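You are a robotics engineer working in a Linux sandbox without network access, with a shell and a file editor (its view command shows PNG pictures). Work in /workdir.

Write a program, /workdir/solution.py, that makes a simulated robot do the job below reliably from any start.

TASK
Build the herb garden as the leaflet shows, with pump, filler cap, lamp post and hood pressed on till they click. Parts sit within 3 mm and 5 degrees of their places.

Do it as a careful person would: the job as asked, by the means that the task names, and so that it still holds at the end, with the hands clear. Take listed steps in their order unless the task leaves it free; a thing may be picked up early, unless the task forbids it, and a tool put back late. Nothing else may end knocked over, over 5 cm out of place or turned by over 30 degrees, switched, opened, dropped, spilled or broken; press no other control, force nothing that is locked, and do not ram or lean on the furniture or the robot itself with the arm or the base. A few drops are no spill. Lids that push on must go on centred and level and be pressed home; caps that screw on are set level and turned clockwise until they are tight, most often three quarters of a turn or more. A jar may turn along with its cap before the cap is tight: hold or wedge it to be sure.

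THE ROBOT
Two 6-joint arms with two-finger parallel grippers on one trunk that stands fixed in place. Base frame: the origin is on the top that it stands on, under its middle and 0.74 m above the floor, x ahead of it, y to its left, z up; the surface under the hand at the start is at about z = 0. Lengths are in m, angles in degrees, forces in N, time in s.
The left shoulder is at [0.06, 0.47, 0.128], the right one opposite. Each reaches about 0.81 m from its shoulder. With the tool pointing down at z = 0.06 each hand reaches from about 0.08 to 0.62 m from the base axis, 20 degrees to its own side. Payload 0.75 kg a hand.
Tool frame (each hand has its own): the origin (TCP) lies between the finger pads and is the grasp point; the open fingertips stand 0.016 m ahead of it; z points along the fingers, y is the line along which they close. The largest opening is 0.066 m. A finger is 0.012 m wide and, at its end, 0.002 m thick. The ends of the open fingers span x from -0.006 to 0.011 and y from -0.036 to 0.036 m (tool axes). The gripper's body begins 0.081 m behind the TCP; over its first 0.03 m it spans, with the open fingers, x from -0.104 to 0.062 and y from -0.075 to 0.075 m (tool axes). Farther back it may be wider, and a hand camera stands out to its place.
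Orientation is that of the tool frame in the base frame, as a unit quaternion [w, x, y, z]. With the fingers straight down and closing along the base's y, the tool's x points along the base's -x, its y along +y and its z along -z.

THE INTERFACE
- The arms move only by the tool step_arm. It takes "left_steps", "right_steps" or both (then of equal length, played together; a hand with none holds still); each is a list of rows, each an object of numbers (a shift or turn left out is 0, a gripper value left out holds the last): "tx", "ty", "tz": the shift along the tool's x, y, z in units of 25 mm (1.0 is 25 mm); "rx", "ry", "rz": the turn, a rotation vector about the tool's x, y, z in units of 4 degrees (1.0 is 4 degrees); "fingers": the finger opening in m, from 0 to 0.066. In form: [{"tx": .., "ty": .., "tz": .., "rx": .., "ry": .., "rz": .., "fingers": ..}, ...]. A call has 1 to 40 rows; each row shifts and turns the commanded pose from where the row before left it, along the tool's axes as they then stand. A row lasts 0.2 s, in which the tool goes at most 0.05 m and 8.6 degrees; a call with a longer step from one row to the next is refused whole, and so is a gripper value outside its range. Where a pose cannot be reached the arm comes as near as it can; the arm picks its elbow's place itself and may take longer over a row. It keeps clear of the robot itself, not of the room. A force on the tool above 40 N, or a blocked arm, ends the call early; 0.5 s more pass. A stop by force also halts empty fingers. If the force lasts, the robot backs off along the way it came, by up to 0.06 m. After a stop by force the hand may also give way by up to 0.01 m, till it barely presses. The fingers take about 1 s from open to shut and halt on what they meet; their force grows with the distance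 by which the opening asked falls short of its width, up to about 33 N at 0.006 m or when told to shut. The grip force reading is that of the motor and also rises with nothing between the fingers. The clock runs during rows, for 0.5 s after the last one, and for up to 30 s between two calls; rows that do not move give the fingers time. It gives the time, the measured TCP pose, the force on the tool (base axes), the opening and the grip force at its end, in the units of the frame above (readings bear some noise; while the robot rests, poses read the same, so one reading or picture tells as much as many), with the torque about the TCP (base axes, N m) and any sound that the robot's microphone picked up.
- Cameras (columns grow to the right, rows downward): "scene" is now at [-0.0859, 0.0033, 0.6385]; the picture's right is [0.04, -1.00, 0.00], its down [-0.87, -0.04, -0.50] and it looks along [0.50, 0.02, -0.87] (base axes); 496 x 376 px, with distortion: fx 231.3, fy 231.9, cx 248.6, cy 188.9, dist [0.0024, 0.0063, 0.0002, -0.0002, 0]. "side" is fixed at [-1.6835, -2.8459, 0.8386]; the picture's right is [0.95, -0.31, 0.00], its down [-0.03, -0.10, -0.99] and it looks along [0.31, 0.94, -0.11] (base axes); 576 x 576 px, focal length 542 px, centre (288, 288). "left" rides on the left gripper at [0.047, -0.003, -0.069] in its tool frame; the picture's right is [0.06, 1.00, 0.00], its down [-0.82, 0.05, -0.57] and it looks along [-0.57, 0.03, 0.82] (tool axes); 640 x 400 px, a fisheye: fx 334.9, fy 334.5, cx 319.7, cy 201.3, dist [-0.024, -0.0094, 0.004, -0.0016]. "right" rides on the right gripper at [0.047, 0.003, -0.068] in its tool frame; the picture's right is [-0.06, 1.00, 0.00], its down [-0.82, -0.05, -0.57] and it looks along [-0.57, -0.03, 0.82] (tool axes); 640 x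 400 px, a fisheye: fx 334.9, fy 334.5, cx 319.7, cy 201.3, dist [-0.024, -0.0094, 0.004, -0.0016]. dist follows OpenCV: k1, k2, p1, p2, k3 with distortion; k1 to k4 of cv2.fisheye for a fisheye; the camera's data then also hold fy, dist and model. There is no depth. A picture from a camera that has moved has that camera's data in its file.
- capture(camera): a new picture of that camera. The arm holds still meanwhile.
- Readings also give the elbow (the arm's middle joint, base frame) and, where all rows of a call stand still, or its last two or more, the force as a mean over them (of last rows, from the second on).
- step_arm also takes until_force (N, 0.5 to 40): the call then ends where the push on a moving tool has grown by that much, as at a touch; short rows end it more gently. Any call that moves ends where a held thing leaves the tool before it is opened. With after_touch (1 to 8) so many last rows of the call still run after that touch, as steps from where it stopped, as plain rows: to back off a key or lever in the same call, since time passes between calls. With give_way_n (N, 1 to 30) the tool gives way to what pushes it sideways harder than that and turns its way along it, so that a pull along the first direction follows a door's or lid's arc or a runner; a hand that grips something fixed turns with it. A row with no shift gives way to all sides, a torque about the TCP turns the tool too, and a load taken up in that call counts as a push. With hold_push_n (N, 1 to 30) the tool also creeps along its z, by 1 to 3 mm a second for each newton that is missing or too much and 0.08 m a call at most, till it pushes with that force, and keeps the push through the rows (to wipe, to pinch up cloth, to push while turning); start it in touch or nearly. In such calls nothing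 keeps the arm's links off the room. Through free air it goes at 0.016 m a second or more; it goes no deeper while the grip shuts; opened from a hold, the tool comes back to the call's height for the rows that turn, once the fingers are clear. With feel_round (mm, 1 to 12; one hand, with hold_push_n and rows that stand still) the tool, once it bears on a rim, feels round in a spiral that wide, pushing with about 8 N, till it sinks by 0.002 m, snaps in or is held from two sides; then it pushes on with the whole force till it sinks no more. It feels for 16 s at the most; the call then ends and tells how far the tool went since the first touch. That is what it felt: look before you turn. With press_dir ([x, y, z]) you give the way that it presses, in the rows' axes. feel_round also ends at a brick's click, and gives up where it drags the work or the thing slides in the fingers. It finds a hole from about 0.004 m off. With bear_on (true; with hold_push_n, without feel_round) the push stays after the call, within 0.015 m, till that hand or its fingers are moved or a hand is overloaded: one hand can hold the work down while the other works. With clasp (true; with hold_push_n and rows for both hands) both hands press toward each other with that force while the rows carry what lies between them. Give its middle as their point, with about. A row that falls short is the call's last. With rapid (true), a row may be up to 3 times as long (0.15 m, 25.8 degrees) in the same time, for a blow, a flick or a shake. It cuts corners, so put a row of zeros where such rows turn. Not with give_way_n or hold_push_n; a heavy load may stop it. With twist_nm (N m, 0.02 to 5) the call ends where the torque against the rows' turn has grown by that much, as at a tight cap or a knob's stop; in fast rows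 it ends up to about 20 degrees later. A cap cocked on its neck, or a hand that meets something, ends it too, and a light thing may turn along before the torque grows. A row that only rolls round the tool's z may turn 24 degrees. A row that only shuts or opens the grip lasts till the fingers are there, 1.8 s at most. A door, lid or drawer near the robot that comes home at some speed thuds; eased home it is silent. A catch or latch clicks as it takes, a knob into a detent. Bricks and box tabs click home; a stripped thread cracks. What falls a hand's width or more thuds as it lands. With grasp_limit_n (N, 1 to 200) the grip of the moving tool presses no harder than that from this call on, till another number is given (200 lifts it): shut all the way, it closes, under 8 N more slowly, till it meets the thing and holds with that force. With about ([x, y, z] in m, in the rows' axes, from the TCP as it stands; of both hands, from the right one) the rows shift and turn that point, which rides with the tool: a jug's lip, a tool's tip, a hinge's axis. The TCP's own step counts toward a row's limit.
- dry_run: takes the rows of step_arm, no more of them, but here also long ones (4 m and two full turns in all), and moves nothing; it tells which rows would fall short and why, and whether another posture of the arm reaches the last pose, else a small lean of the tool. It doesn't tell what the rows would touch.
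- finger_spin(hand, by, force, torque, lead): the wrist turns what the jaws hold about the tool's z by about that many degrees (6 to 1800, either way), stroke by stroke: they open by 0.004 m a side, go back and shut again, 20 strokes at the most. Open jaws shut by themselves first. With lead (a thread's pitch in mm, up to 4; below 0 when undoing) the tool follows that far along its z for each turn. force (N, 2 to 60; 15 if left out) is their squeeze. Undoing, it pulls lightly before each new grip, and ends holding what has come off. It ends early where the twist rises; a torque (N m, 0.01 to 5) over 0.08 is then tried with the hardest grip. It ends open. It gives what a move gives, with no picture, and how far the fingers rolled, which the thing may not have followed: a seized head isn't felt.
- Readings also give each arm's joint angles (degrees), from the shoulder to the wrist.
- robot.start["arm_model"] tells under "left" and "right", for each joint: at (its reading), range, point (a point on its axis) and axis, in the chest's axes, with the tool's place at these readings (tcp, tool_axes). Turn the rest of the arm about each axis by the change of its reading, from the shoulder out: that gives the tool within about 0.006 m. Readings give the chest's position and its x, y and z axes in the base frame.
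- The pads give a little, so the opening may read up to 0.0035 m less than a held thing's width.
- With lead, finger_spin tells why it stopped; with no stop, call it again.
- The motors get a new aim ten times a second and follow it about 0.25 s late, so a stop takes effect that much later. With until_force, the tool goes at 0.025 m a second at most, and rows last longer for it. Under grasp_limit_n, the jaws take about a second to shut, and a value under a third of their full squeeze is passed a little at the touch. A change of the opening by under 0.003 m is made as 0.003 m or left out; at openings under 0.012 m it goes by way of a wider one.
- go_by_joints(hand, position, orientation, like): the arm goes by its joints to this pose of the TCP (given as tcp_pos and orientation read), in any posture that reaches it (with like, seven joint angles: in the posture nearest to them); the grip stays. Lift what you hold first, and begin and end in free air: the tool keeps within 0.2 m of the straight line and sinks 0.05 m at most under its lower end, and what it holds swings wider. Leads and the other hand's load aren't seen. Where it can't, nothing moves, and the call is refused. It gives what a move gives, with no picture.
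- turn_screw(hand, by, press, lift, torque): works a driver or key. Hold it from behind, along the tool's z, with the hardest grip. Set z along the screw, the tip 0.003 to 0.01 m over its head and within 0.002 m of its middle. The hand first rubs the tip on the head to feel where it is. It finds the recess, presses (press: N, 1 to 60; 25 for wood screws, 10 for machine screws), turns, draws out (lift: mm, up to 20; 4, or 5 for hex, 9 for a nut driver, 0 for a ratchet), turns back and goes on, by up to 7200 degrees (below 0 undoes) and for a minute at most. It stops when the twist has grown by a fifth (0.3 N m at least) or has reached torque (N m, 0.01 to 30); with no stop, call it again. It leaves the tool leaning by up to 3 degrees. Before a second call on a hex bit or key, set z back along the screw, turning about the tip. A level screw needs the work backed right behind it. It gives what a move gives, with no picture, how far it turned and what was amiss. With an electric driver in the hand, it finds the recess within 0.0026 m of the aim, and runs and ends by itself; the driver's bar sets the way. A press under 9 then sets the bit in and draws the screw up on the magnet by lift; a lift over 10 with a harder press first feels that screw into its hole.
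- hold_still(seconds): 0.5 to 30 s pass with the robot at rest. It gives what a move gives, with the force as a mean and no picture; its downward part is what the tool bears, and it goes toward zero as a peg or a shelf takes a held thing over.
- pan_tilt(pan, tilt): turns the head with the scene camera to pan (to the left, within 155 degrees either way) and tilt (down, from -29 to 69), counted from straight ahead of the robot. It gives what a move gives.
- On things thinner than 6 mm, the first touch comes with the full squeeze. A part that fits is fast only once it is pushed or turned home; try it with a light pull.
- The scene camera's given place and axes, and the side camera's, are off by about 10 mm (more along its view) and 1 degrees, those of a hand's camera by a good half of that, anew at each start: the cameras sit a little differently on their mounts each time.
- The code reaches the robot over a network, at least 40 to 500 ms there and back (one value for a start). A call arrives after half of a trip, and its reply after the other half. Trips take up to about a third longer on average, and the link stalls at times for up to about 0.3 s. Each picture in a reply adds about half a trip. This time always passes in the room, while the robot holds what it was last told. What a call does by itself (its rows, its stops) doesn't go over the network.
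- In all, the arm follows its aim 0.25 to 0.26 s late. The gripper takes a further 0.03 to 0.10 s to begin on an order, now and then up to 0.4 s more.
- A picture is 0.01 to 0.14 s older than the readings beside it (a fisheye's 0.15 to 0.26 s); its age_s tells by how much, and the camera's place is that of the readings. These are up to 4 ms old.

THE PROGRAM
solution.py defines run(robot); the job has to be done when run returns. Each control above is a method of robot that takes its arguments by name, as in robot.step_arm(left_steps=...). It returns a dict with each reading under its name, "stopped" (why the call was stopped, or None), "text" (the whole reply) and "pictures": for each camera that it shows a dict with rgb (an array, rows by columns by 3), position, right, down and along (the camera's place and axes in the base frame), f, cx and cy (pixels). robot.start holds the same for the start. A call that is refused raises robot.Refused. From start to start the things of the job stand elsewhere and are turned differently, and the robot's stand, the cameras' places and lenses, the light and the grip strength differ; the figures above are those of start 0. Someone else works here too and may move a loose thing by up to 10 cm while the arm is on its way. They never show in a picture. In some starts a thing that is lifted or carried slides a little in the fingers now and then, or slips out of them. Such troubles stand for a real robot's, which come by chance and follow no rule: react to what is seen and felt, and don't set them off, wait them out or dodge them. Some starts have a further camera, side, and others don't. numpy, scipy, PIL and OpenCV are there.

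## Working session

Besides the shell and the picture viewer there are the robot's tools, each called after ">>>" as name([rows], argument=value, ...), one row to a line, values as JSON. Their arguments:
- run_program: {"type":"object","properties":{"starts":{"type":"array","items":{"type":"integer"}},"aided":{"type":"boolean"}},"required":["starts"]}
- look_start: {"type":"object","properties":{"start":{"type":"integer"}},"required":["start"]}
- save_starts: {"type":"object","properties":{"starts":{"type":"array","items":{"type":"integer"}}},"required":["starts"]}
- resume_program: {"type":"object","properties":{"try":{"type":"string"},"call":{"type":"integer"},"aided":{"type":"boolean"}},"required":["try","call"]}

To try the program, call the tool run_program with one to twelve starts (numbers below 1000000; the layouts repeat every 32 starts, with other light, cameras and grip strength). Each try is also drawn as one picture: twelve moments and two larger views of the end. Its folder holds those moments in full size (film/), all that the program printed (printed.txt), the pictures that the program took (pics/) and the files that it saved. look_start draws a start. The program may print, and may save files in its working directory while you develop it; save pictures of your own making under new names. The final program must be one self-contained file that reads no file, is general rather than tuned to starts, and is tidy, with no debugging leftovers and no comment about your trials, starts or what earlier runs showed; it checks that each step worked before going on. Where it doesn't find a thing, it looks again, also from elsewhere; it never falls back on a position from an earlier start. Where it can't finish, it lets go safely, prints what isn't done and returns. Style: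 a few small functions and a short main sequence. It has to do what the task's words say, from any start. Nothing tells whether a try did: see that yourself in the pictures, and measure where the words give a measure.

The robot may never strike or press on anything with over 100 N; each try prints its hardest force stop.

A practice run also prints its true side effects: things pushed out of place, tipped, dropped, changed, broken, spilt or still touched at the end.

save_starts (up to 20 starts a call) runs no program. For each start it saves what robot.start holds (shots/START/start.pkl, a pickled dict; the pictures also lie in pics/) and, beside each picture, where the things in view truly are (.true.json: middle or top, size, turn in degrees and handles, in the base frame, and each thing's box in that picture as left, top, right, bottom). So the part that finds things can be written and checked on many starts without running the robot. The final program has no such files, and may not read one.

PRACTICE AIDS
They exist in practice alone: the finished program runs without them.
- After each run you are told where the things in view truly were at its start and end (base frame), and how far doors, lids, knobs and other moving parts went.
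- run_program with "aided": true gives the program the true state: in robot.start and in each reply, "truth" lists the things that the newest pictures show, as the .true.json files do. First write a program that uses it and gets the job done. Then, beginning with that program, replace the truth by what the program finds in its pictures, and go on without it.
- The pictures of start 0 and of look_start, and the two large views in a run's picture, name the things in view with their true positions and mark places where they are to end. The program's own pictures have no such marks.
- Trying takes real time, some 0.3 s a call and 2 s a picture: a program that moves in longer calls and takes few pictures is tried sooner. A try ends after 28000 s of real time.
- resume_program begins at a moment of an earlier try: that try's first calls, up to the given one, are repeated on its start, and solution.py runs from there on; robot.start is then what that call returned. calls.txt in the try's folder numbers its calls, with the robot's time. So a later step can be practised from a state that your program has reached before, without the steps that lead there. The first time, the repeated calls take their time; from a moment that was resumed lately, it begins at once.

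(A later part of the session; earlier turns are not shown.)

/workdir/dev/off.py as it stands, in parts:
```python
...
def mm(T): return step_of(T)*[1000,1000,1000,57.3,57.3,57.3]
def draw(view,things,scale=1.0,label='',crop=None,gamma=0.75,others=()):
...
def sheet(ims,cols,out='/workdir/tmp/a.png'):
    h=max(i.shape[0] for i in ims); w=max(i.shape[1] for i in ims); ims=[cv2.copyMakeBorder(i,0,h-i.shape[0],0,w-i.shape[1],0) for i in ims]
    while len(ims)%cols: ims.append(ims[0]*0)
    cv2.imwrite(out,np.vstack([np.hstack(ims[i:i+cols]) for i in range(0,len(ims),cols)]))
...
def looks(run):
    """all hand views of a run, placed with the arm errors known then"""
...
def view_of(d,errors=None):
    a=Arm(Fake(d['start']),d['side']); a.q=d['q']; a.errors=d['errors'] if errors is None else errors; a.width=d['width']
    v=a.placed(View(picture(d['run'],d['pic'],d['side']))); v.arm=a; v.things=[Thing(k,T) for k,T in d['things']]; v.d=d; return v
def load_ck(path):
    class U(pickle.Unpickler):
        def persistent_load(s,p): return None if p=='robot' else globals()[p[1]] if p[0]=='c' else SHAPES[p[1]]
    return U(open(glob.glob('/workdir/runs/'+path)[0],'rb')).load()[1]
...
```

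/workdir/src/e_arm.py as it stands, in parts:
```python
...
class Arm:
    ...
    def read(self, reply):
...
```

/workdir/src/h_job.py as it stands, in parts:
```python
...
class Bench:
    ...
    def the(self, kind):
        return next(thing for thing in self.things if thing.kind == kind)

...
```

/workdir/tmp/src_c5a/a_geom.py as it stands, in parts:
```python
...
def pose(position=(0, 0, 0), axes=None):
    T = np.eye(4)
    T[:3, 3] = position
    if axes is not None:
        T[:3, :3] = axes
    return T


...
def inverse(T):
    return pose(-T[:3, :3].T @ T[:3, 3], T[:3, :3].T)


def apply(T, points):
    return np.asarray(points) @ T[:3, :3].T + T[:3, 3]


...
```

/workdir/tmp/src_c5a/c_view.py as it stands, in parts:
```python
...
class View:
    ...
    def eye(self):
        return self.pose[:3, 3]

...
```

```bash
cd /workdir; cat src/i_work.py src/j_main.py; cat dev/mk dev/x5.py dev/head.py dev/aid.py dev/ed.py dev/seg dev/lg
```

```text
# ---------------------------------------------------------------- handling

# A seat: the part's place on its base (mm), how far it goes in (mm), the force that makes it click,
# and the heights (mm) from which it may be let go where the fingers cannot follow it all the way.
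Seat = namedtuple('Seat', 'kind base place depth force drops')
SEATS = ([Seat('pump', 'tank', (16, 0, 6), 4, 30, (0,)), Seat('float', 'tank', (-43, 0, 6), 23, 0, (0,)),
          Seat('deck', 'tank', (0, 0, 67), 28, 0, (0,)), Seat('cap', 'deck', (0, 0, 23), 11, 30, (0,))]
         + [Seat('pot', 'deck', (0, y, -28), 40, 0, (1, 4, 8)) for y in HOLES]
         + [Seat('plug', 'deck', (0, y, -24), 47, 0, (3, 8, 14)) for y in HOLES]
         + [Seat('dome', 'deck', (0, y, 12), 20, 0, (0,)) for y in HOLES[::-1]]
         + [Seat('post', 'tank', (76, 0, 50), 25, 30, (0,)), Seat('hood', 'post', (0, 0, 235), 16, 30, (0,))])
NUDGES = np.array([(0, 0), (0, 0), (0, 1), (0, -1), (1, 0), (-1, 0), (0, 2), (0, -2)]) / 1000


def seat_poses(bench, seat):
    place = bench.the(seat.base).pose @ pose(np.array(seat.place) / 1000)
    return [place @ turn(Z, degrees) for degrees in HANDLING[seat.kind].alike]


def off_seat(bench, seat, part):
    """How far a part is from its seat: sideways and upward in metres, and turned in degrees."""
    poses = seat_poses(bench, seat)
    offset = part.middle - apply(poses[0], part.centre)
    twist = 0 if len(poses) > 2 else min(angle(T[:3, 0], part.pose[:3, 0]) for T in poses)
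    return np.hypot(*offset[:2]), offset[2], max(twist, angle(poses[0][:3, 2], part.pose[:3, 2]))


def part_in(bench, seat):
    """The part that sits in this seat, or None."""
    for part in bench.loose(seat.kind):
        aside, up, turned = off_seat(bench, seat, part)
        near = aside < (0.0024 if part.kind == 'dome' else 0.004) and abs(up) < 0.004 and turned < 5
        if part.clicked or near and not part.in_doubt:
            return part
    return None


def see_part(bench, arm, part):
    """Looks at a part from close by and corrects its pose; tells whether it is where it was thought to be."""
    view, others = arm.look(), bench.without(part)
    found = fit_part(part.kind, part.pose, [view], others, (3, 3, 1.5), (2, 2, 4), (12, 8, 5, 3, 2))
    note('see', part.kind, found.share, found.count, (Thing(part.kind, found.pose).middle - part.middle) * 1000)
    part.in_doubt = found.share < 0.42 or found.count < 25
    if not part.in_doubt:
        part.pose = found.pose
    return not part.in_doubt


def see_load(arm, view):
    """Corrects how the part sits in the fingers."""
    part = arm.load
    covariance = carried(doubt([2.5, 0.7, 2.5], [2, 6, 2]), inverse(arm.held))
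    found = fit(part.shape, part.pose, [view], covariance, (12, 8, 5, 3, 2))
    if found.share < 0.55:
        wide = carried(doubt([5, 0.7, 5], [3, 15, 3]), inverse(arm.held))
        found = max(found, fit_from_afar(part.shape, part.pose, view, wide, 2000), key=merit)
    note('load', part.kind, found.share, found.count, mm(inverse(arm.tool) @ found.pose @ inverse(arm.held)))
    if found.share > 0.4:
        part.pose, arm.held = found.pose, inverse(arm.tool) @ found.pose
    return found.share > 0.4 and arm.has_hold()


def see_base(bench, base, view):
    """Corrects the pose of all that is built so far from the part that the next one goes on."""
    found = fit_part(base.kind, base.pose, [view], bench.without(base), (2, 2, 0.5), (0.1, 0.1, 0.5), (12, 8, 5, 3, 2))
    note('base', base.kind, found.share, found.count, mm(inverse(base.pose) @ found.pose))
    if found.share > 0.5 and found.count > 11:
        change = found.pose @ inverse(base.pose)
        for thing in bench.built:
            thing.pose = change @ thing.pose


def lower(arm, T, stride=0.015):
    """Goes straight down to a pose in short legs; tells whether nothing was in the way."""
    heights = np.linspace(arm.short_of(T), 0, 2 + int(abs(arm.short_of(T)) / stride))[1:]
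    for height in heights:
        arm.glide(shift(z=height) @ T, free=False)
        note('lower', height * 1000, miss(arm, T), arm.force, arm.stopped)
        if arm.stopped or arm.short_of(T) - height > 0.0055:
            return False
    return True


def rise(arm, height):
    """Goes straight up, as far as it can."""
    for part in (1, 0.7, 0.4):
        path = arm.line(arm.tool, shift(z=part * height) @ arm.tool)
        if path:
            return arm.follow(path, 0.012)
    return None


def take(bench, plan, part):
    arm, grip = plan.arm, plan.grip
    bench.call_on(arm)
    arm.fingers(opening_for(grip))
    bench.move(arm, arm.joints_for(shift(z=HOVER) @ part.pose @ grip.pose))
    if not see_part(bench, arm, part):
        raise Trouble('the %s is not where it was' % part.kind)
    T, part.in_doubt = part.pose @ grip.pose, True
    arm.glide(shift(z=0.022) @ T)
    arm.settle(shift(z=0.022) @ T, height=0.004)
    if not lower(arm, T, 0.012):
        rise(arm, HOVER)
        raise Trouble('the fingers met something at the %s' % part.kind)
    arm.settle(T, tries=3)
    arm.fingers(0, HANDLING[part.kind].force)
    note('gripped', arm.width * 1000, grip.width * 1000, miss(arm, T))
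    arm.grip = grip
    if not arm.has_hold() or arm.width > grip.width + 0.003:
        let_go(arm)
        raise Trouble('the %s was not gripped well' % part.kind)
    arm.load, arm.held = part, inverse(arm.tool) @ part.pose
    arm.held[1, 3] -= (arm.held @ grip.pose)[1, 3]
    rise(arm, HOVER)
    if arm.stopped or not arm.has_hold():
        raise Trouble('the %s did not come along' % part.kind)


def aim_for(bench, arm, goals, height):
    """The tool's pose that brings the part, as it now sits in the fingers, to the handiest of the goals."""
    as_held = arm.grip._replace(pose=inverse(arm.held))
    nearest = sorted(goals, key=lambda T: -np.trace(T[:3, :3].T @ arm.load.pose[:3, :3]))
    for some in (nearest[:1], nearest):
        index = cheapest_reach(arm, some, as_held, bench.without(arm.load), height, 30)[1]
        if index is not None:
            return some[index] @ as_held.pose
    return nearest[0] @ as_held.pose


def let_go(arm):
    arm.fingers(opening_for(arm.grip))
    arm.load = None
    rise(arm, HOVER)


def press_home(arm, T, force):
    """Presses harder and harder till there is a click; tells whether there was."""
    clicks = arm.clicks
    for push in np.linspace(force / 5, force, 5):
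        arm.press(T, push)
        note('press', push, miss(arm, T), arm.force, arm.stopped, arm.clicks - clicks)
        if arm.clicks > clicks or arm.stopped:
            break
    arm.press(T, 0)
    return arm.clicks > clicks


def line_up(bench, arm, seat, drop, nudge):
    """Brings the held part to just over its seat by sight; gives the tool's pose with the part let down."""
    above = seat.depth / 1000 - drop + 0.005
    for tries in (2, 5):
        view = arm.look()
        if not see_load(arm, view):
            raise Trouble('the %s has shifted in the fingers' % seat.kind)
        see_base(bench, bench.the(seat.base), view)
        T = aim_for(bench, arm, [shift(*nudge, drop) @ goal for goal in seat_poses(bench, seat)], above)
        arm.glide(shift(z=above) @ T)
        arm.settle(shift(z=above) @ T, 0.0006, 0.002, tries)
        note('above', miss(arm, T))
    return T


def put_in(bench, plan, seat, drop):
    """Brings the held part over its seat, lines it up and lowers it in; where it lands on a rim it tries beside."""
    arm, part, depth = plan.arm, plan.arm.load, seat.depth / 1000 - drop
    bench.move(arm, arm.joints_for(shift(z=depth + 0.02) @ plan.goal @ inverse(arm.held)))
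    clicks = arm.clicks
    for nudge in NUDGES:
        T = line_up(bench, arm, seat, drop, nudge)
        down = lower(arm, shift(z=max(0, depth - 0.008)) @ T, 0.007) and lower(arm, T)
        if down or seat.force and arm.short_of(T) < depth / 2:
            break
        rise(arm, depth + 0.017 - arm.short_of(T))
    else:
        raise Trouble('the %s does not go in' % part.kind)
    if not arm.has_hold():
        raise Trouble('the %s slipped out' % part.kind)
    if seat.force and arm.clicks == clicks:
        press_home(arm, T, seat.force)
    part.clicked = bool(seat.force) and arm.clicks > clicks
    let_go(arm)
    part.pose = shift(z=-drop) @ T @ arm.held
    see_part(bench, arm, part)


def push_home(bench, seat, part):
    """Presses on top of a part that sits in its seat, with the fingertips."""
    top = apply(part.pose, part.shape.skin[:, 2].max() * Z)
    poses = [pose(top) @ turn(Z, bearing) @ turn(Y, lean) @ DOWN @ pose(-TIP)
             for lean in both_ways(0, 15, 30, 40, 50) for bearing in ROUND[::2]]
    reaches = [(*cheapest_reach(arm, poses, Grip(np.eye(4), 0.028, 0), bench.without(part), HOVER, 12), arm) for arm in bench.arms]
    _, index, arm = min(reaches, key=lambda reach: reach[0])
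    if index is None:
        raise Trouble('the %s cannot be reached' % part.kind)
    bench.call_on(arm)
    arm.fingers(0.04)
    bench.move(arm, arm.joints_for(shift(z=HOVER) @ poses[index]))
    if not see_part(bench, arm, part):
        raise Trouble('the %s is not where it was' % part.kind)
    T = pose(apply(part.pose, part.shape.skin[:, 2].max() * Z) - top) @ poses[index]
    arm.fingers(0)
    arm.glide(shift(z=0.01) @ T)
    arm.settle(shift(z=0.01) @ T)
    clicks = arm.clicks
    lower(arm, T)
    press_home(arm, T, seat.force + 4)
    part.clicked = arm.clicks > clicks
    rise(arm, HOVER)
    arm.fingers(0.04)
    see_part(bench, arm, part)


def set_down(bench, plan):
    """Sets the held part down at the plan's goal."""
    arm, part = plan.arm, plan.arm.load
    bench.move(arm, arm.joints_for(shift(z=0.03) @ plan.goal @ inverse(arm.held)))
    see_load(arm, arm.look())
    T = aim_for(bench, arm, [plan.goal], 0.03)
    arm.glide(shift(z=0.02) @ T)
    if lower(arm, T, 0.01):
        arm.settle(shift(z=-0.001) @ T, 0.003, 0.002, 2)
    let_go(arm)
    see_part(bench, arm, part)


def work_on(bench, seat):
    """Does the next thing that brings a part nearer to this seat."""
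    goals = seat_poses(bench, seat)
    parts = sorted(bench.loose(seat.kind), key=lambda part: np.linalg.norm(part.middle - goals[0][:3, 3]) - part.pose[2, 2])
    if not parts:
        return bench.look_everywhere()
    parts = [part for part in parts if np.linalg.norm(part.pose[:3, 3] - goals[0][:3, 3]) < 0.035] or parts
    for part in parts:
        ways = ways_to_take(bench.arms, part, bench.without(part))
        for drop in np.array(seat.drops) / 1000:
            plan = plan_move(ways, [shift(z=drop) @ T for T in goals], bench.without(part), seat.depth / 1000 + 0.02 - drop)
            if plan:
                note('=====', seat.kind, seat.place[1], 'drop', drop, 'from', part.middle * 1000, 'tilt', angle(part.pose[:3, 2], Z), plan.arm.side, plan.cost, 'leans', angle((part.pose @ plan.grip.pose)[:3, 2], -Z), angle((plan.goal @ plan.grip.pose)[:3, 2], -Z))
                take(bench, plan, part)
                return put_in(bench, plan, seat, drop)
    goals = [shift(z=seat.drops[-1] / 1000) @ T for T in goals]
    neighbours = [(gap(other.shape, other.pose, parts), other) for other in bench.loose() if other not in parts]
    for part in parts + [other for room, other in sorted(neighbours, key=lambda item: item[0]) if room < AMPLE]:
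        things = bench.without(part)
        plan = plan_rest(ways_to_take(bench.arms, part, things), part, things, goals if part in parts else [])
        if plan:
            note('===== rest', part.kind, 'from', part.middle * 1000, 'tilt', angle(part.pose[:3, 2], Z), plan.arm.side, plan.cost, 'tilt', angle(plan.goal[:3, 2], Z), plan.goal[:3, 3] * 1000, 'leans', angle((part.pose @ plan.grip.pose)[:3, 2], -Z), angle((plan.goal @ plan.grip.pose)[:3, 2], -Z))
            take(bench, plan, part)
            return set_down(bench, plan)
    parts[0].in_doubt = True
    raise Trouble('the %s cannot be reached' % seat.kind)


# ---------------------------------------------------------------- the job

def put_away(bench, arm):
    """Frees a hand: sets down what it still holds."""
    part = arm.load
    arm.step([STILL] * 6)
    if not arm.has_hold():
        return let_go(arm)
    see_load(arm, arm.look())
    way, things = Plan(0, arm, arm.grip._replace(pose=inverse(arm.held)), None), bench.without(part)
    for tilt in HANDLING[part.kind].rests + (180,):
        for plan in plans_to_rest([way], part, things, tilt):
            return set_down(bench, plan)
    raise Trouble('there is no place for the %s' % part.kind)


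def drop_off(arm):
    """Lowers what the hand holds till it bears on something, and lets go."""
    for _ in range(40):
        T = shift(z=-0.01) @ arm.tool
        if arm.line(arm.tool, T) is None or not lower(arm, T):
            break
    let_go(arm)


def next_step(bench, seat):
    """Does what is most pressing: frees a hand, looks for a part, presses one home, or fetches one."""
    for arm in bench.arms:
        if arm.load:
            return put_away(bench, arm)
    for part in bench.loose():
        if part.in_doubt:
            return bench.look_for(part)
    part = part_in(bench, seat)
    return push_home(bench, seat, part) if part else work_on(bench, seat)


def fill(bench, seat):
    """Works at a seat till its part is in it; tells whether it is."""
    for _ in range(20):
        try:
            next_step(bench, seat)
        except (Trouble, bench.robot.Refused) as trouble:
            note('TROUBLE', str(trouble))
            print('Trying again:', trouble)
        part = part_in(bench, seat)
        review(bench, seat)
        if part and (part.clicked or not seat.force):
            if part.clicked:
                part.pose = max(seat_poses(bench, seat), key=lambda T: T[:3, 0] @ part.pose[:3, 0])
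            bench.built.append(part)
            return True
    return False


def stand_back(bench):
    for arm in bench.arms:
        try:
            if arm.load:
                drop_off(arm)
            bench.park(arm)
        except (Trouble, bench.robot.Refused):
            rise(arm, 0.1)


def run(robot):
    bench, todo = Bench(robot), list(SEATS)
    try:
        bench.survey()
        while todo and fill(bench, todo[0]):
            todo.pop(0)
    except (Trouble, robot.Refused) as trouble:
        print('Stopped:', trouble)
    stand_back(bench)
    print('Not done: ' + ', '.join(seat.kind for seat in todo) if todo else 'The herb garden is built.')
#!/bin/bash
# mk            -> fresh logged build;  mk RUN i -> resume after seat i
cd /workdir; if [ -n "$1" ]; then echo "def run(robot): resumed(robot,'$1',$2)" > dev/r.py; grep "CHECKPOINT s$2\$" runs/$1/log.txt; else : > dev/r.py; fi
dev/build.sh dev/head.py dev/aid.py dev/x5.py dev/r.py
def review(b,seat):
    for p in b.loose(seat.kind):
        o=off_seat(b,seat,p)
        if o[0]<0.03: note('off seat',p.kind,o[0]*1000,o[1]*1000,o[2],p.clicked)
def say_parts(b):
    for p in b.loose(): log('   part',p.kind,p.middle*1000,'tilt %.0f'%angle(p.pose[:3,2],Z),'yaw %.0f'%heading(p.pose[:3,0]))
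    log('MISSING',b.missing())
def go(b,first):
    try:
        for i in range(first,len(SEATS)):
            if not fill(b,SEATS[i]): log('GAVE UP',i,SEATS[i].kind); break
            checkpoint('s%d'%i)
        else: log('DONE')
        stand_back(b)
    except Exception: log(traceback.format_exc())
    log('cpu %.0f'%time.process_time())
def fresh(robot):
    global ROBOT,BENCH
    ROBOT=Logged(robot); BENCH=b=Bench(ROBOT)
    try: b.survey()
    except Exception: return log(traceback.format_exc())
    say_parts(b); checkpoint('s-1'); go(b,0)
def resumed(robot,run,i):
    global ROBOT
    ROBOT=Logged(robot); b,=restore('/workdir/runs/%s/ck_s%d.pkl'%(run,i))
    for a in b.arms: a.read(robot.start)
    go(b,i+1)
run=fresh


import pickle, time, os, traceback
np.set_printoptions(precision=2, suppress=True, linewidth=220)
def mm(T): return step_of(T)*[1000,1000,1000,57.3,57.3,57.3]
class Logged:
    def __init__(s, robot):
        s._r=robot; s.start=robot.start; s.Refused=robot.Refused; s.n=0; s.last=robot.start; s.truth=robot.start.get('truth')
    def __getattr__(s, name):
        f=getattr(s._r,name)
        def call(**kw):
            r=f(**kw); s.n+=1
            if r.get('truth'): s.truth=r['truth']
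            if name!='capture':
                s.last=r; extra=r['text'].split('head pan, tilt:')[-1].split('\n',1)[1:]
                extra=[l for l in (extra[0].split('\n') if extra else []) if not l.startswith(('hardest press','stops so far'))]
                if extra: log('   >>',name,{k:v for k,v in kw.items() if 'steps' not in k},' | '.join(extra))
            return r
        return call
ROBOT=None
def log(*a):
    with open('log.txt','a') as f: print('%4d %6.1f'%(ROBOT.n,ROBOT.last['t']),*a,file=f)
_look=Arm.capture
def _logged_look(self):
    v=_look(self); v.n=ROBOT.n
    with open('views.pkl','ab') as f: pickle.dump(dict(n=ROBOT.n,side=self.side,q=self.q,errors=self.errors,width=self.width,truth=ROBOT.truth,load=self.load and self.load.kind,held=self.held,things=[(t.kind,t.pose) for t in BENCH.things if t.kind in SHAPES] if BENCH else []),f)
    return v
Arm.capture=_logged_look
BENCH=None
class _P(pickle.Pickler):
    def persistent_id(s,o):
        if o is ROBOT: return 'robot'
        if isinstance(o,type) and o.__name__ in globals() and globals()[o.__name__] is o and o.__module__==Arm.__module__: return ('c',o.__name__)
        if isinstance(o,Shape):
            for k,v in SHAPES.items():
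                if v is o: return ('s',k)
class _U(pickle.Unpickler):
    def persistent_load(s,p): return ROBOT if p=='robot' else globals()[p[1]] if p[0]=='c' else SHAPES[p[1]]
def checkpoint(name,*extra):
    with open('ck_%s.pkl'%name,'wb') as f: _P(f).dump((ROBOT.n,BENCH,extra))
    log('CHECKPOINT',name)
def restore(path):
    global BENCH
    ROBOT.n,BENCH,extra=_U(open(path,'rb')).load(); return (BENCH,)+extra
def truth_of(name): return [t for t in ROBOT.truth if t['name']==name]
def note(*a): log(*[round(float(x),2) if isinstance(x,(float,np.floating)) else (x[:60] if isinstance(x,str) else x) for x in a])
KINDS={'level float':'float','pot deck':'deck','net pot':'pot','seed plug':'plug','seedling dome':'dome','water pump':'pump','filler cap':'cap','lamp post':'post','lamp hood':'hood'}
HALF={'float':44,'deck':17,'pot':25.5,'plug':29,'dome':20,'pump':23,'cap':7,'post':125,'hood':11}
def true_pose(t):
    k=KINDS[t['name']]
    T=pose(t['centre'])@turn(Z,t['yaw'])@turn(X,t['tilt'])
    if k in('pump','deck'): T=T@turn(Z,90)
    return k,T@shift(z=-HALF[k]/1000)
def aided_bench(robot):
    global ROBOT,BENCH
    ROBOT=Logged(robot); BENCH=b=Bench(ROBOT)
    f=truth_of('level float')[0]['centre']
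    b.tank=b.add('tank',shift(f[0]-0.1553,f[1]-0.300,BOARD_TOP))
    b.board=b.add('board',b.tank.pose@shift(0.0902,-0.0053,-BOARD_TOP)); b.add('leaflet',shift(0.52,b.tank.pose[1,3],0))
    for t in ROBOT.truth: b.add(*true_pose(t))
    b.add('post',shift(0.2195,b.tank.pose[1,3]-0.275,0.028)@turn(Y,90))
    return b
def say_truth(part,label=''):
    c=[(np.linalg.norm(np.array(t['centre'])-part.middle),t) for t in ROBOT.truth if KINDS.get(t['name'])==part.kind]
    if c:
        t=min(c,key=lambda x:x[0])[1]; log('   truth',label,part.kind,'rel tank',(np.array(t['centre'])-BENCH.tank.pose[:3,3])*1000,'foot',(t['foot_top_z'][0]-BOARD_TOP)*1000,'yaw',t['yaw'],'tilt',t['tilt'],'belief-truth',(apply(part.pose,[0,0,HALF[part.kind]/1000])-t['centre'])*1000)
def miss(arm,T): return (apply(arm.tool,TIP)-apply(T,TIP))*1000
def sub(f,a,b,n=None):
    import glob
    f=glob.glob('/workdir/src/%s_*.py'%f)[0] if len(f)==1 else f
    s=open(f).read(); assert a in s,(f,a); assert n or s.count(a)==1,(f,a,s.count(a)); open(f,'w').write(s.replace(a,b))
def between(f,a,b,new):
    import glob
    f=glob.glob('/workdir/src/%s_*.py'%f)[0] if len(f)==1 else f
    s=open(f).read(); i=s.index(a); j=s.index(b,i) if b else len(s); open(f,'w').write(s[:i]+new+s[j:])
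#!/bin/bash
# seg RUN from to [grep -v]
awk -v a=$2 -v b=$3 '$1>=a && $1<=b' /workdir/runs/$1/log.txt | grep -v "${4:-XXXX}" | sed 's/^ *\([0-9]*\) *[0-9.]* /\1 /; s/  */ /g; s/ None//; s/\[ /[/g; s/ \]/]/g' | cut -c1-${5:-190}
#!/bin/bash
# lg run [grep -v pattern]
cat /workdir/runs/$1*/log.txt | grep -v "${2:-XXXX}" | sed 's/Seat(kind=//; s/, depth.*drops=([0-9, ]*))//; s/  */ /g; s/ None//' | cut -c1-${3:-170}
```

```bash
cd /workdir; dev/seg 016_start36 582 680 | head -90; cat dev/off.py dev/show.py dev/h3.py
```

```text
582 see dome 0.98 142 [0.71 0.58 -0.8]
582 off seat dome 0.92 -0.8 1.58 False
582 CHECKPOINT s15
582 ===== post 0 drop 0.0 from [353.54 -283.51 29.02] tilt 90.02 right 2.93 leans 20.03 69.94
585 see post 0.99 181 [-3.62 -0.16 -2.11]
588 lower 11.9 [-0.08 -0.68 12.08] [0.2 0.7 2.1]
589 lower 0.0 [0.88 -0.26 -1.09] [1.2 -0.3 2.5]
590 gripped 23.1 24.0 [1.09 -0.43 -1.74]
593 load post 0.94 167 [-1.67 -0.08 -2.17 -0.28 0.76 0.15]
593 base tank 0.92 62 [0.91 -0.88 0.08 0. -0. -0.08]
594 above [0.08 -0.29 30.39]
595 load post 0.95 172 [-2.19 -0. 0.92 -0.1 0.28 0.03]
595 base tank 0.8 66 [-0.84 0.55 0.05 -0. -0. 0.1]
596 above [-0.18 -0.47 30.28]
597 lower 6.64 [-2.03 0.51 7.65] [-0.1 4.4 0.6]
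598 lower 0.0 [-0.07 -0.04 0.45] [0.3 1.8 0.6]
599 lower 8.72 [-0.74 1.62 8.86] [0.2 1.6 1.6]
600 lower 0.0 [-0.95 0.89 1.35] [0.7 1.2 0.4]
601 press 6.0 [-11.04 1.58 -2.17] [1.8 -1.7 7.4] 0
602 press 12.0 [-11.28 2.17 -2.4] [1.2 2.3 14.8] 0
603 press 18.0 [-11.45 2.07 -2.63] [2.6 0. 20.1] 0
604 press 24.0 [-11.58 2.14 -2.88] [2.3 0.4 25.8] 0
605 press 30.0 [-12.22 1.79 -3.95] [1.6 2.5 28.] 0
609 see post 0.17 201 [-2.5 1.74 -0.46]
609 off seat post 0.0 -0.0 0.0 False
622 stock post [339.48 -10.12 211.22] 5 0.15 1229 [-0.08 -0.19 6.43]
622 look_for post 6 ['post']
import pickle,glob,sys,time,copy,json
for _f in sorted(glob.glob('/workdir/src/[a-z]_*.py')): exec(compile(open(_f).read(),_f,'exec'))
np.set_printoptions(precision=2,suppress=True,linewidth=220)
class Fake:
    def __init__(s,n): s.start=pickle.load(open(f'/workdir/shots/{n%32}/start.pkl','rb'))
def mm(T): return step_of(T)*[1000,1000,1000,57.3,57.3,57.3]
def draw(view,things,scale=1.0,label='',crop=None,gamma=0.75,others=()):
    im=(np.clip(view.image/255,0,1)**gamma*255).astype(np.uint8)[:,:,::-1]; im=cv2.resize(im,None,fx=scale,fy=scale,interpolation=cv2.INTER_CUBIC); U=np.zeros((0,2))
    for t in things:
        P=apply(t.pose,edges_in_sight(t.shape,t.pose,view,[o for o in others if o is not t])[0]); u=(view.project(P)+.5)*scale-.5
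        if not len(U): U=u
        for x in u: im[max(0,int(round(x[1]))):int(round(x[1]))+1+(scale>1.4),max(0,int(round(x[0]))):int(round(x[0]))+1+(scale>1.4)]=(255,0,255)
    if crop:
        c=U.mean(0).astype(int) if len(U) else np.array([0,0]); im=cv2.copyMakeBorder(im,crop,crop,crop,crop,0)[c[1]+crop//2:c[1]+crop//2+crop,c[0]+crop//2:c[0]+crop//2+crop]
    im=im[::-1,::-1].copy() if view.fisheye else im.copy()
    cv2.putText(im,label,(5,18),0,0.55,(0,255,255),2); return im
def sheet(ims,cols,out='/workdir/tmp/a.png'):
    h=max(i.shape[0] for i in ims); w=max(i.shape[1] for i in ims); ims=[cv2.copyMakeBorder(i,0,h-i.shape[0],0,w-i.shape[1],0) for i in ims]
    while len(ims)%cols: ims.append(ims[0]*0)
    cv2.imwrite(out,np.vstack([np.hstack(ims[i:i+cols]) for i in range(0,len(ims),cols)]))
from PIL import Image
def picture(run,n,cam):
    d=json.load(open(f'{run}/pics/{n:03d}_{cam}.json')); d['rgb']=np.array(Image.open(f'{run}/pics/{n:03d}_{cam}.png').convert('RGB')); return d
def looks(run):
    """all hand views of a run, placed with the arm errors known then"""
    run=glob.glob(f'/workdir/runs/{run}*')[0]; s=int(run.split('start')[1]); out={}
    with open(run+'/views.pkl','rb') as f:
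        while True:
            try: d=pickle.load(f)
            except EOFError: break
            d['run']=run; d['start']=s; out[d['n']]=d
    for side in ('left','right'):
        files=[int(f.split('/')[-1].split('_')[0]) for f in glob.glob(f'{run}/pics/*_{side}.png')]; files=sorted(k for k in files if k); mine=[d for d in out.values() if d['side']==side]
        for d,k in zip(mine[::-1],files[::-1]): d['pic']=k
    return out
def view_of(d,errors=None):
    a=Arm(Fake(d['start']),d['side']); a.q=d['q']; a.errors=d['errors'] if errors is None else errors; a.width=d['width']
    v=a.placed(View(picture(d['run'],d['pic'],d['side']))); v.arm=a; v.things=[Thing(k,T) for k,T in d['things']]; v.d=d; return v
def load_ck(path):
    class U(pickle.Unpickler):
        def persistent_load(s,p): return None if p=='robot' else globals()[p[1]] if p[0]=='c' else SHAPES[p[1]]
    return U(open(glob.glob('/workdir/runs/'+path)[0],'rb')).load()[1]
def note(*a): pass
# usage: show.py run cols scale crop n1 n2 ...   (overlay of the load / nearest part as believed before the look)
exec(open('/workdir/dev/off.py').read())
L=looks(sys.argv[1]); ims=[]; crop=int(sys.argv[4])
for n in sys.argv[5:]:
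    d=L[int(n)]; v=view_of(d); ts=[t for t in v.things if t.kind not in('leaflet','board')]
    ts.sort(key=lambda t:np.linalg.norm(t.middle-apply(v.arm.tool,TIP)))
    ims.append(draw(v,ts[:1] if crop else ts,float(sys.argv[3]),n,crop=crop or None,gamma=0.5,others=ts))
sheet(ims,int(sys.argv[2]))
exec(open('/workdir/dev/off.py').read())
L=looks(sys.argv[1]); x0,x1,y0,y1,s=map(int,sys.argv[2].split(','))
ims=[]
for n in sys.argv[4:]:
    v=view_of(L[int(n)]); ts=[t for t in v.things if t.kind in('post','hood')]
    for t in ts: 
        t.shape=copy.deepcopy(t.shape); e=t.shape.edges; t.shape.edges=np.concatenate([e+np.array([1,0,0,0])[:,None]*e[:,1:2]*k for k in (-0.0013,0,0.0013)]); t.shape.sharp=np.tile(t.shape.sharp,3)
    im=draw(v,ts,s,gamma=1.2,others=ts)[y0*s:y1*s,x0*s:x1*s].copy(); cv2.putText(im,n,(5,18),0,0.6,(0,255,255),2); ims.append(im)
    p,h=[[t for t in ts if t.kind==k][0] for k in('post','hood')]; print(n,mm(inverse(p.pose)@h.pose))
sheet(ims,int(sys.argv[3]))
```

```bash
cd /workdir; python3 dev/show.py 016_start36 2 1.4 0 585 593 595 609; ls runs/016_start36/film | head -20; dev/seg 016_start49 512 600 | head -70
```

```text
00_0s.png
01_35s.png
02_91s.png
03_136s.png
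04_236s.png
05_373s.png
06_518s.png
07_791s.png
08_926s.png
09_1082s.png
10_1334s.png
11_1503s.png
512 see dome 0.91 140 [-0.03 2.13 -1.6]
512 off seat dome 2.13 -1.6 1.26 False
512 CHECKPOINT s15
512 ===== post 0 drop 0.0 from [373.54 -264.23 29.54] tilt 89.82 right 2.71 leans 19.83 70.09
515 see post 0.98 195 [-3.09 -0.23 -1.84]
517 lower 11.21 [-0.6 -0.73 10.93] [0.3 0.7 1.1]
518 lower 0.0 [-0.79 -0.46 -0.54] [0.4 -0.2 1.6]
519 gripped 23.1 24.0 [-0.63 -0.44 -1.03]
520 >> step_arm {} stopped in row 7 (right hand): the held thing left the tool; the commanded pose is now the measured one
520 TROUBLE the post did not come along
536 stock hood [479.18 -391.18 29.55] 2 0.81 853 [0.23 0.5 0.32]
536 stock post [370.61 -265.57 68.87] 5 0.11 1764 [-0.3 0.22 -2.02]
536 look_for post 6 []
536 ===== post 0 drop 0.0 from [375.12 -265.67 29.91] tilt 89.77 right 4.27 leans 19.77 70.09
539 see post 0.97 194 [-3.72 -0.3 -2.28]
541 lower 10.95 [-0.71 -0.23 10.96] [1. 0. 1.9]
542 lower 0.0 [-0.48 -0.19 -0.16] [0.5 0. 1.3]
543 gripped 23.1 24.0 [-0.64 -0.31 -0.41]
546 load post 0.94 177 [-2.6 0.05 -1.38 0.02 0.88 -0.16]
546 base tank 0.96 51 [1.83 0.97 0.08 -0. -0. 0.03]
549 above [-0.85 -0.23 30.12]
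550 load post 0.96 178 [-1.13 0.01 0.56 -0.21 0.17 0.05]
550 base tank 0.71 63 [-1.91 -0.21 -0.11 0. 0. -0.09]
556 above [-1.93 0.19 29.09]
557 lower 6.05 [-1.95 0.25 6.47] [0.2 0.1 0.7]
558 lower 0.0 [-1.84 0.29 -0.09] [0.1 1.3 1.3]
559 lower 8.45 [-1.78 0.49 8.82] [-0.5 -0.1 -0.2]
560 lower 0.0 [-1.6 0.65 7.75] [-1.3 0.3 7.]
561 press 6.0 [-17.62 3.19 6.56] [1. -1.9 7.4] 0
562 press 12.0 [-17.99 3.31 6.26] [0.9 -1. 12.1] 0
563 press 18.0 [-18.97 3.1 5.52] [-0.1 0.8 19.] 0
564 press 24.0 [-21.95 3.67 2.6] [-3.3 1. 24.2] 0
565 press 30.0 [-24.62 4.24 0.69] [-3.7 -0.9 28.4] 0
569 see post 0.16 245 [4.3 2.35 0.1]
569 off seat post 0.0 -0.0 0.0 False
570 >> step_arm {} heard: thud
583 stock post [365.17 11.78 202.22] 5 0.17 1462 [-0.5 1.49 2.31]
583 look_for post 6 ['post']
```

View /workdir/tmp/a.png

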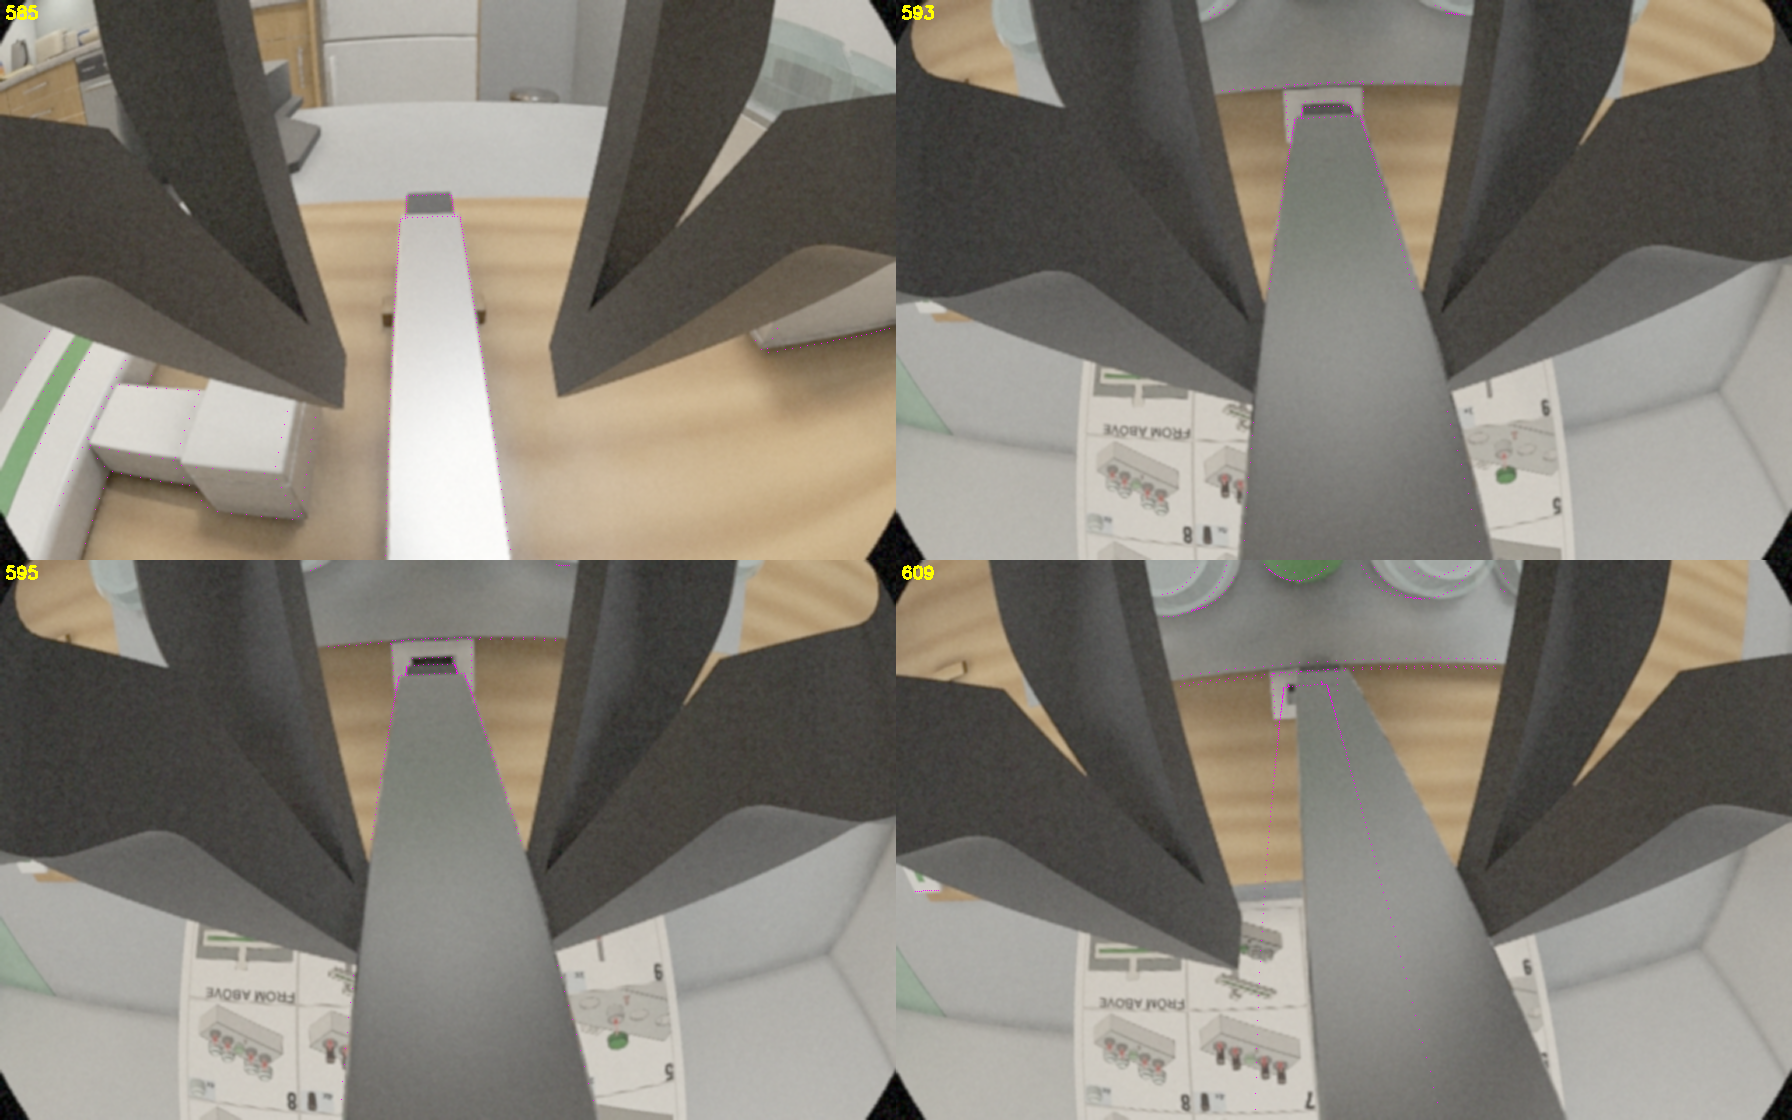

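```bash
cd /workdir; sed -n '590,610p' runs/016_start36/calls.txt | cut -c1-200; cat > dev/u1.py <<'E'
exec(open('/workdir/dev/off.py').read())
L=looks('016_start36')
ims=[]
for n in (593,595,609):
    v=view_of(L[n]); tank=[t for t in v.things if t.kind=='tank'][0]; post=[t for t in v.things if t.kind=='post'][0]
    print(n,'tool',mm(inverse(tank.pose)@v.arm.tool),'eye',apply(inverse(tank.pose),v.eye)*1000,'post',mm(inverse(tank.pose)@post.pose), v.arm.q)
    im=draw(v,[],5,gamma=0.8); ims.append(im[150:750,1300:1900].copy())
    im=draw(v,[tank,post],5,gamma=0.8,others=v.things); ims.append(im[150:750,1300:1900].copy())
sheet(ims[::2]+ims[1::2],3)
E
python3 dev/u1.py
```

```text
590 1144.5 s step_arm
591 1146.7 s step_arm
592 1153.9 s step_arm
593 1154.0 s capture
594 1155.7 s step_arm
595 1155.8 s capture
596 1157.7 s step_arm
597 1159.2 s step_arm
598 1160.8 s step_arm
599 1162.4 s step_arm
600 1164.0 s step_arm
601 1165.1 s step_arm
602 1166.3 s step_arm
603 1167.5 s step_arm
604 1168.7 s step_arm
605 1169.8 s step_arm
606 1171.2 s step_arm
607 1172.4 s step_arm
608 1174.6 s step_arm
609 1174.7 s capture
610 1176.1 s step_arm
593 tool [  64.08   -1.29  241.36 -147.94    0.54 -102.06] eye [ 22.68  -3.82 293.97] post [74.41 -0.11 97.1   0.44  0.42  0.08] [ 81.81  24.62  75.41 -70.17  78.13 -84.76]
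595 tool [ 69.22  -2.93 239.5  148.29  -0.18 101.98] eye [ 27.37  -5.23 293.7 ] post [78.78 -2.   90.79  0.08 -0.17 -0.23] [ 81.1   24.89  76.35 -70.29  77.26 -84.21]
609 tool [  59.44   -6.47  286.93 -148.01    3.21  -97.48] eye [ 17.95 -11.88 347.31] post [83.92 -2.56 61.51 -0.   -0.    0.  ] [ 82.    22.7   73.49 -67.09  78.32 -85.98]
```

View /workdir/tmp/a.png

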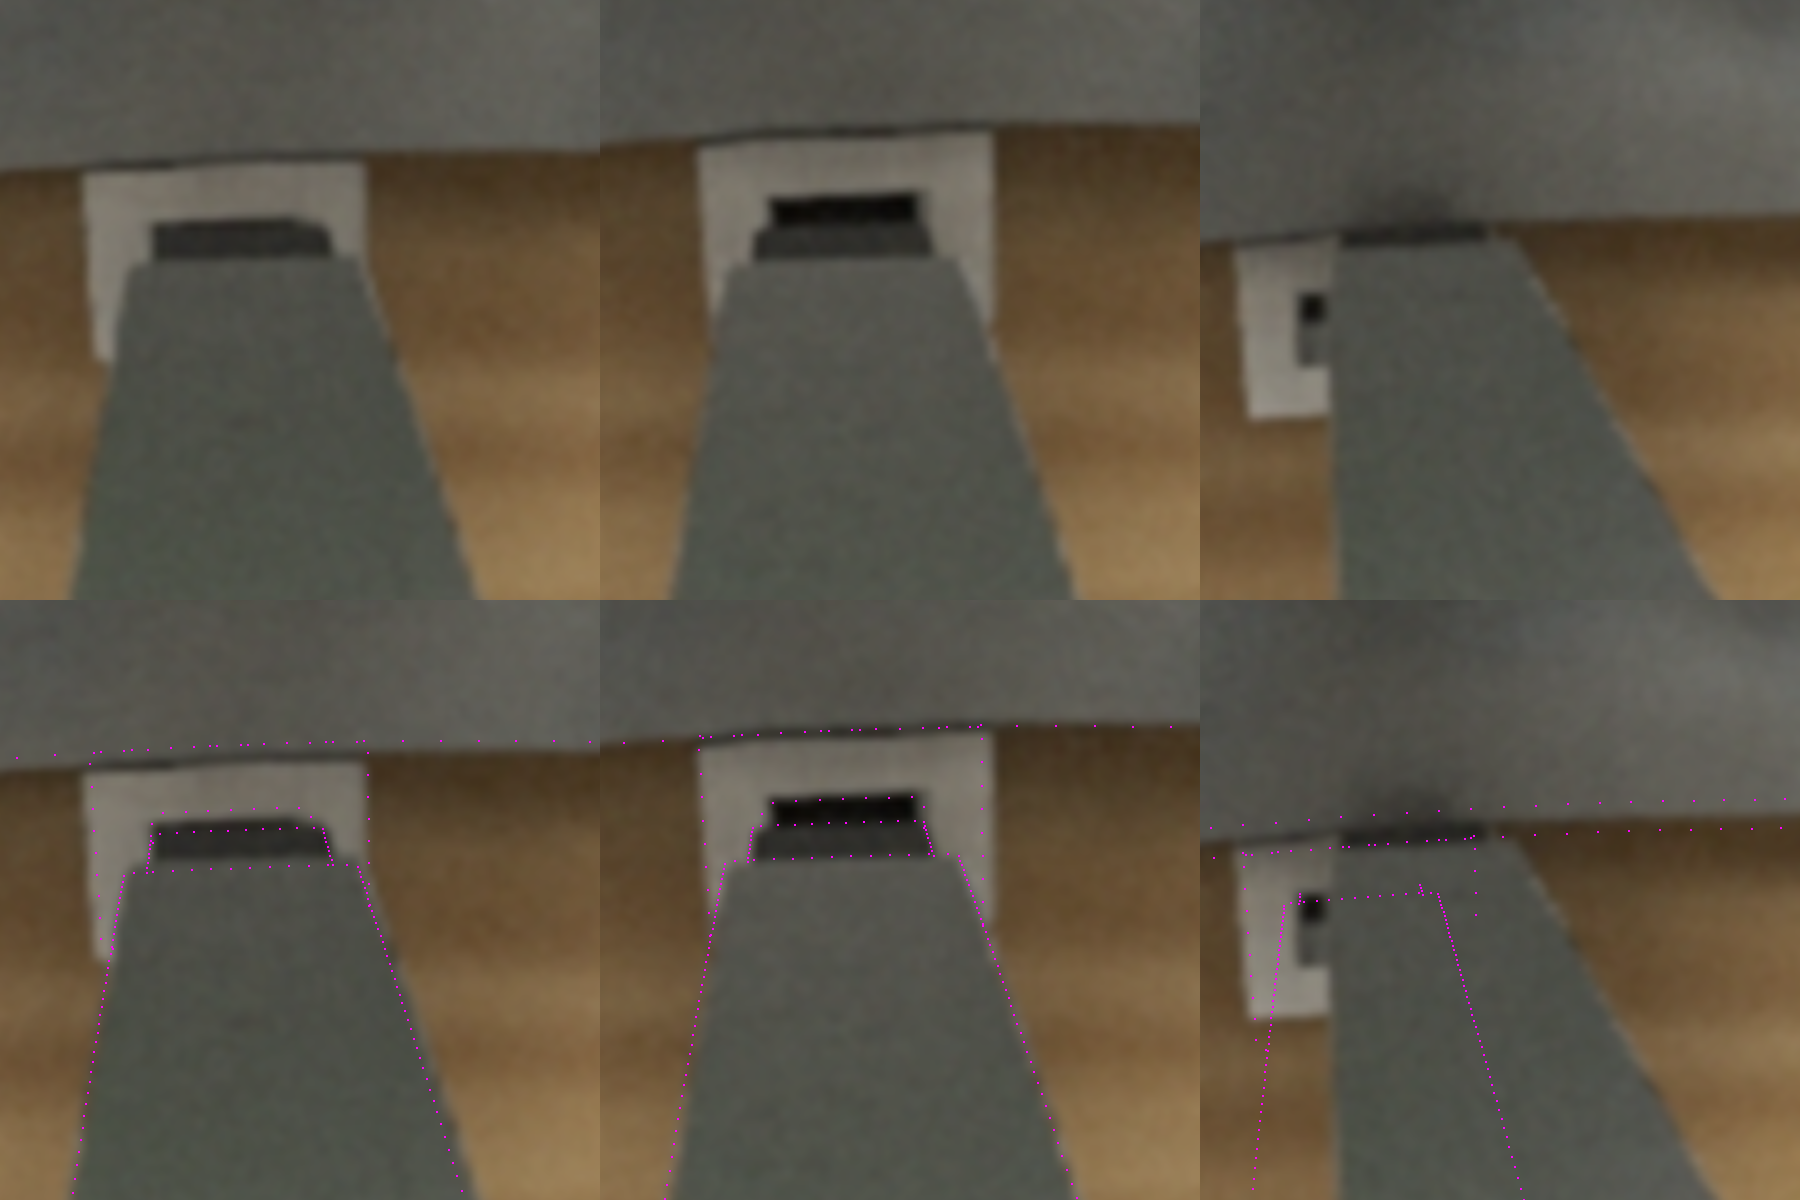

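```bash
cd /workdir; cat > dev/u2.py <<'E'
exec(open('/workdir/dev/off.py').read())
for r in ('36','49','53'):
  for i in (3,7,11,13,14,15):
    b=load_ck('016_start%s/ck_s%d.pkl'%(r,i))
    print(r,i,[(k,'%.1e'%np.abs(b.the(k).pose[:3,:3].T@b.the(k).pose[:3,:3]-np.eye(3)).max()) for k in('tank','deck')])
E
python3 dev/u2.py
```

```text
36 3 [('tank', '1.0e-13'), ('deck', '1.1e-13')]
36 7 [('tank', '6.9e-10'), ('deck', '6.9e-10')]
36 11 [('tank', '4.5e-06'), ('deck', '4.5e-06')]
36 13 [('tank', '3.7e-04'), ('deck', '3.7e-04')]
36 14 [('tank', '3.3e-03'), ('deck', '3.3e-03')]
36 15 [('tank', '2.9e-02'), ('deck', '2.9e-02')]
49 3 [('tank', '2.3e-13'), ('deck', '2.3e-13')]
49 7 [('tank', '1.5e-09'), ('deck', '1.5e-09')]
49 11 [('tank', '9.9e-06'), ('deck', '9.9e-06')]
49 13 [('tank', '8.0e-04'), ('deck', '8.0e-04')]
49 14 [('tank', '7.2e-03'), ('deck', '7.2e-03')]
49 15 [('tank', '2.2e-02'), ('deck', '2.2e-02')]
53 3 [('tank', '5.4e-14'), ('deck', '5.4e-14')]
53 7 [('tank', '3.5e-10'), ('deck', '3.5e-10')]
53 11 [('tank', '2.3e-06'), ('deck', '2.3e-06')]
53 13 [('tank', '1.9e-04'), ('deck', '1.9e-04')]
53 14 [('tank', '1.7e-03'), ('deck', '1.7e-03')]
53 15 [('tank', '1.5e-02'), ('deck', '1.5e-02')]
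```

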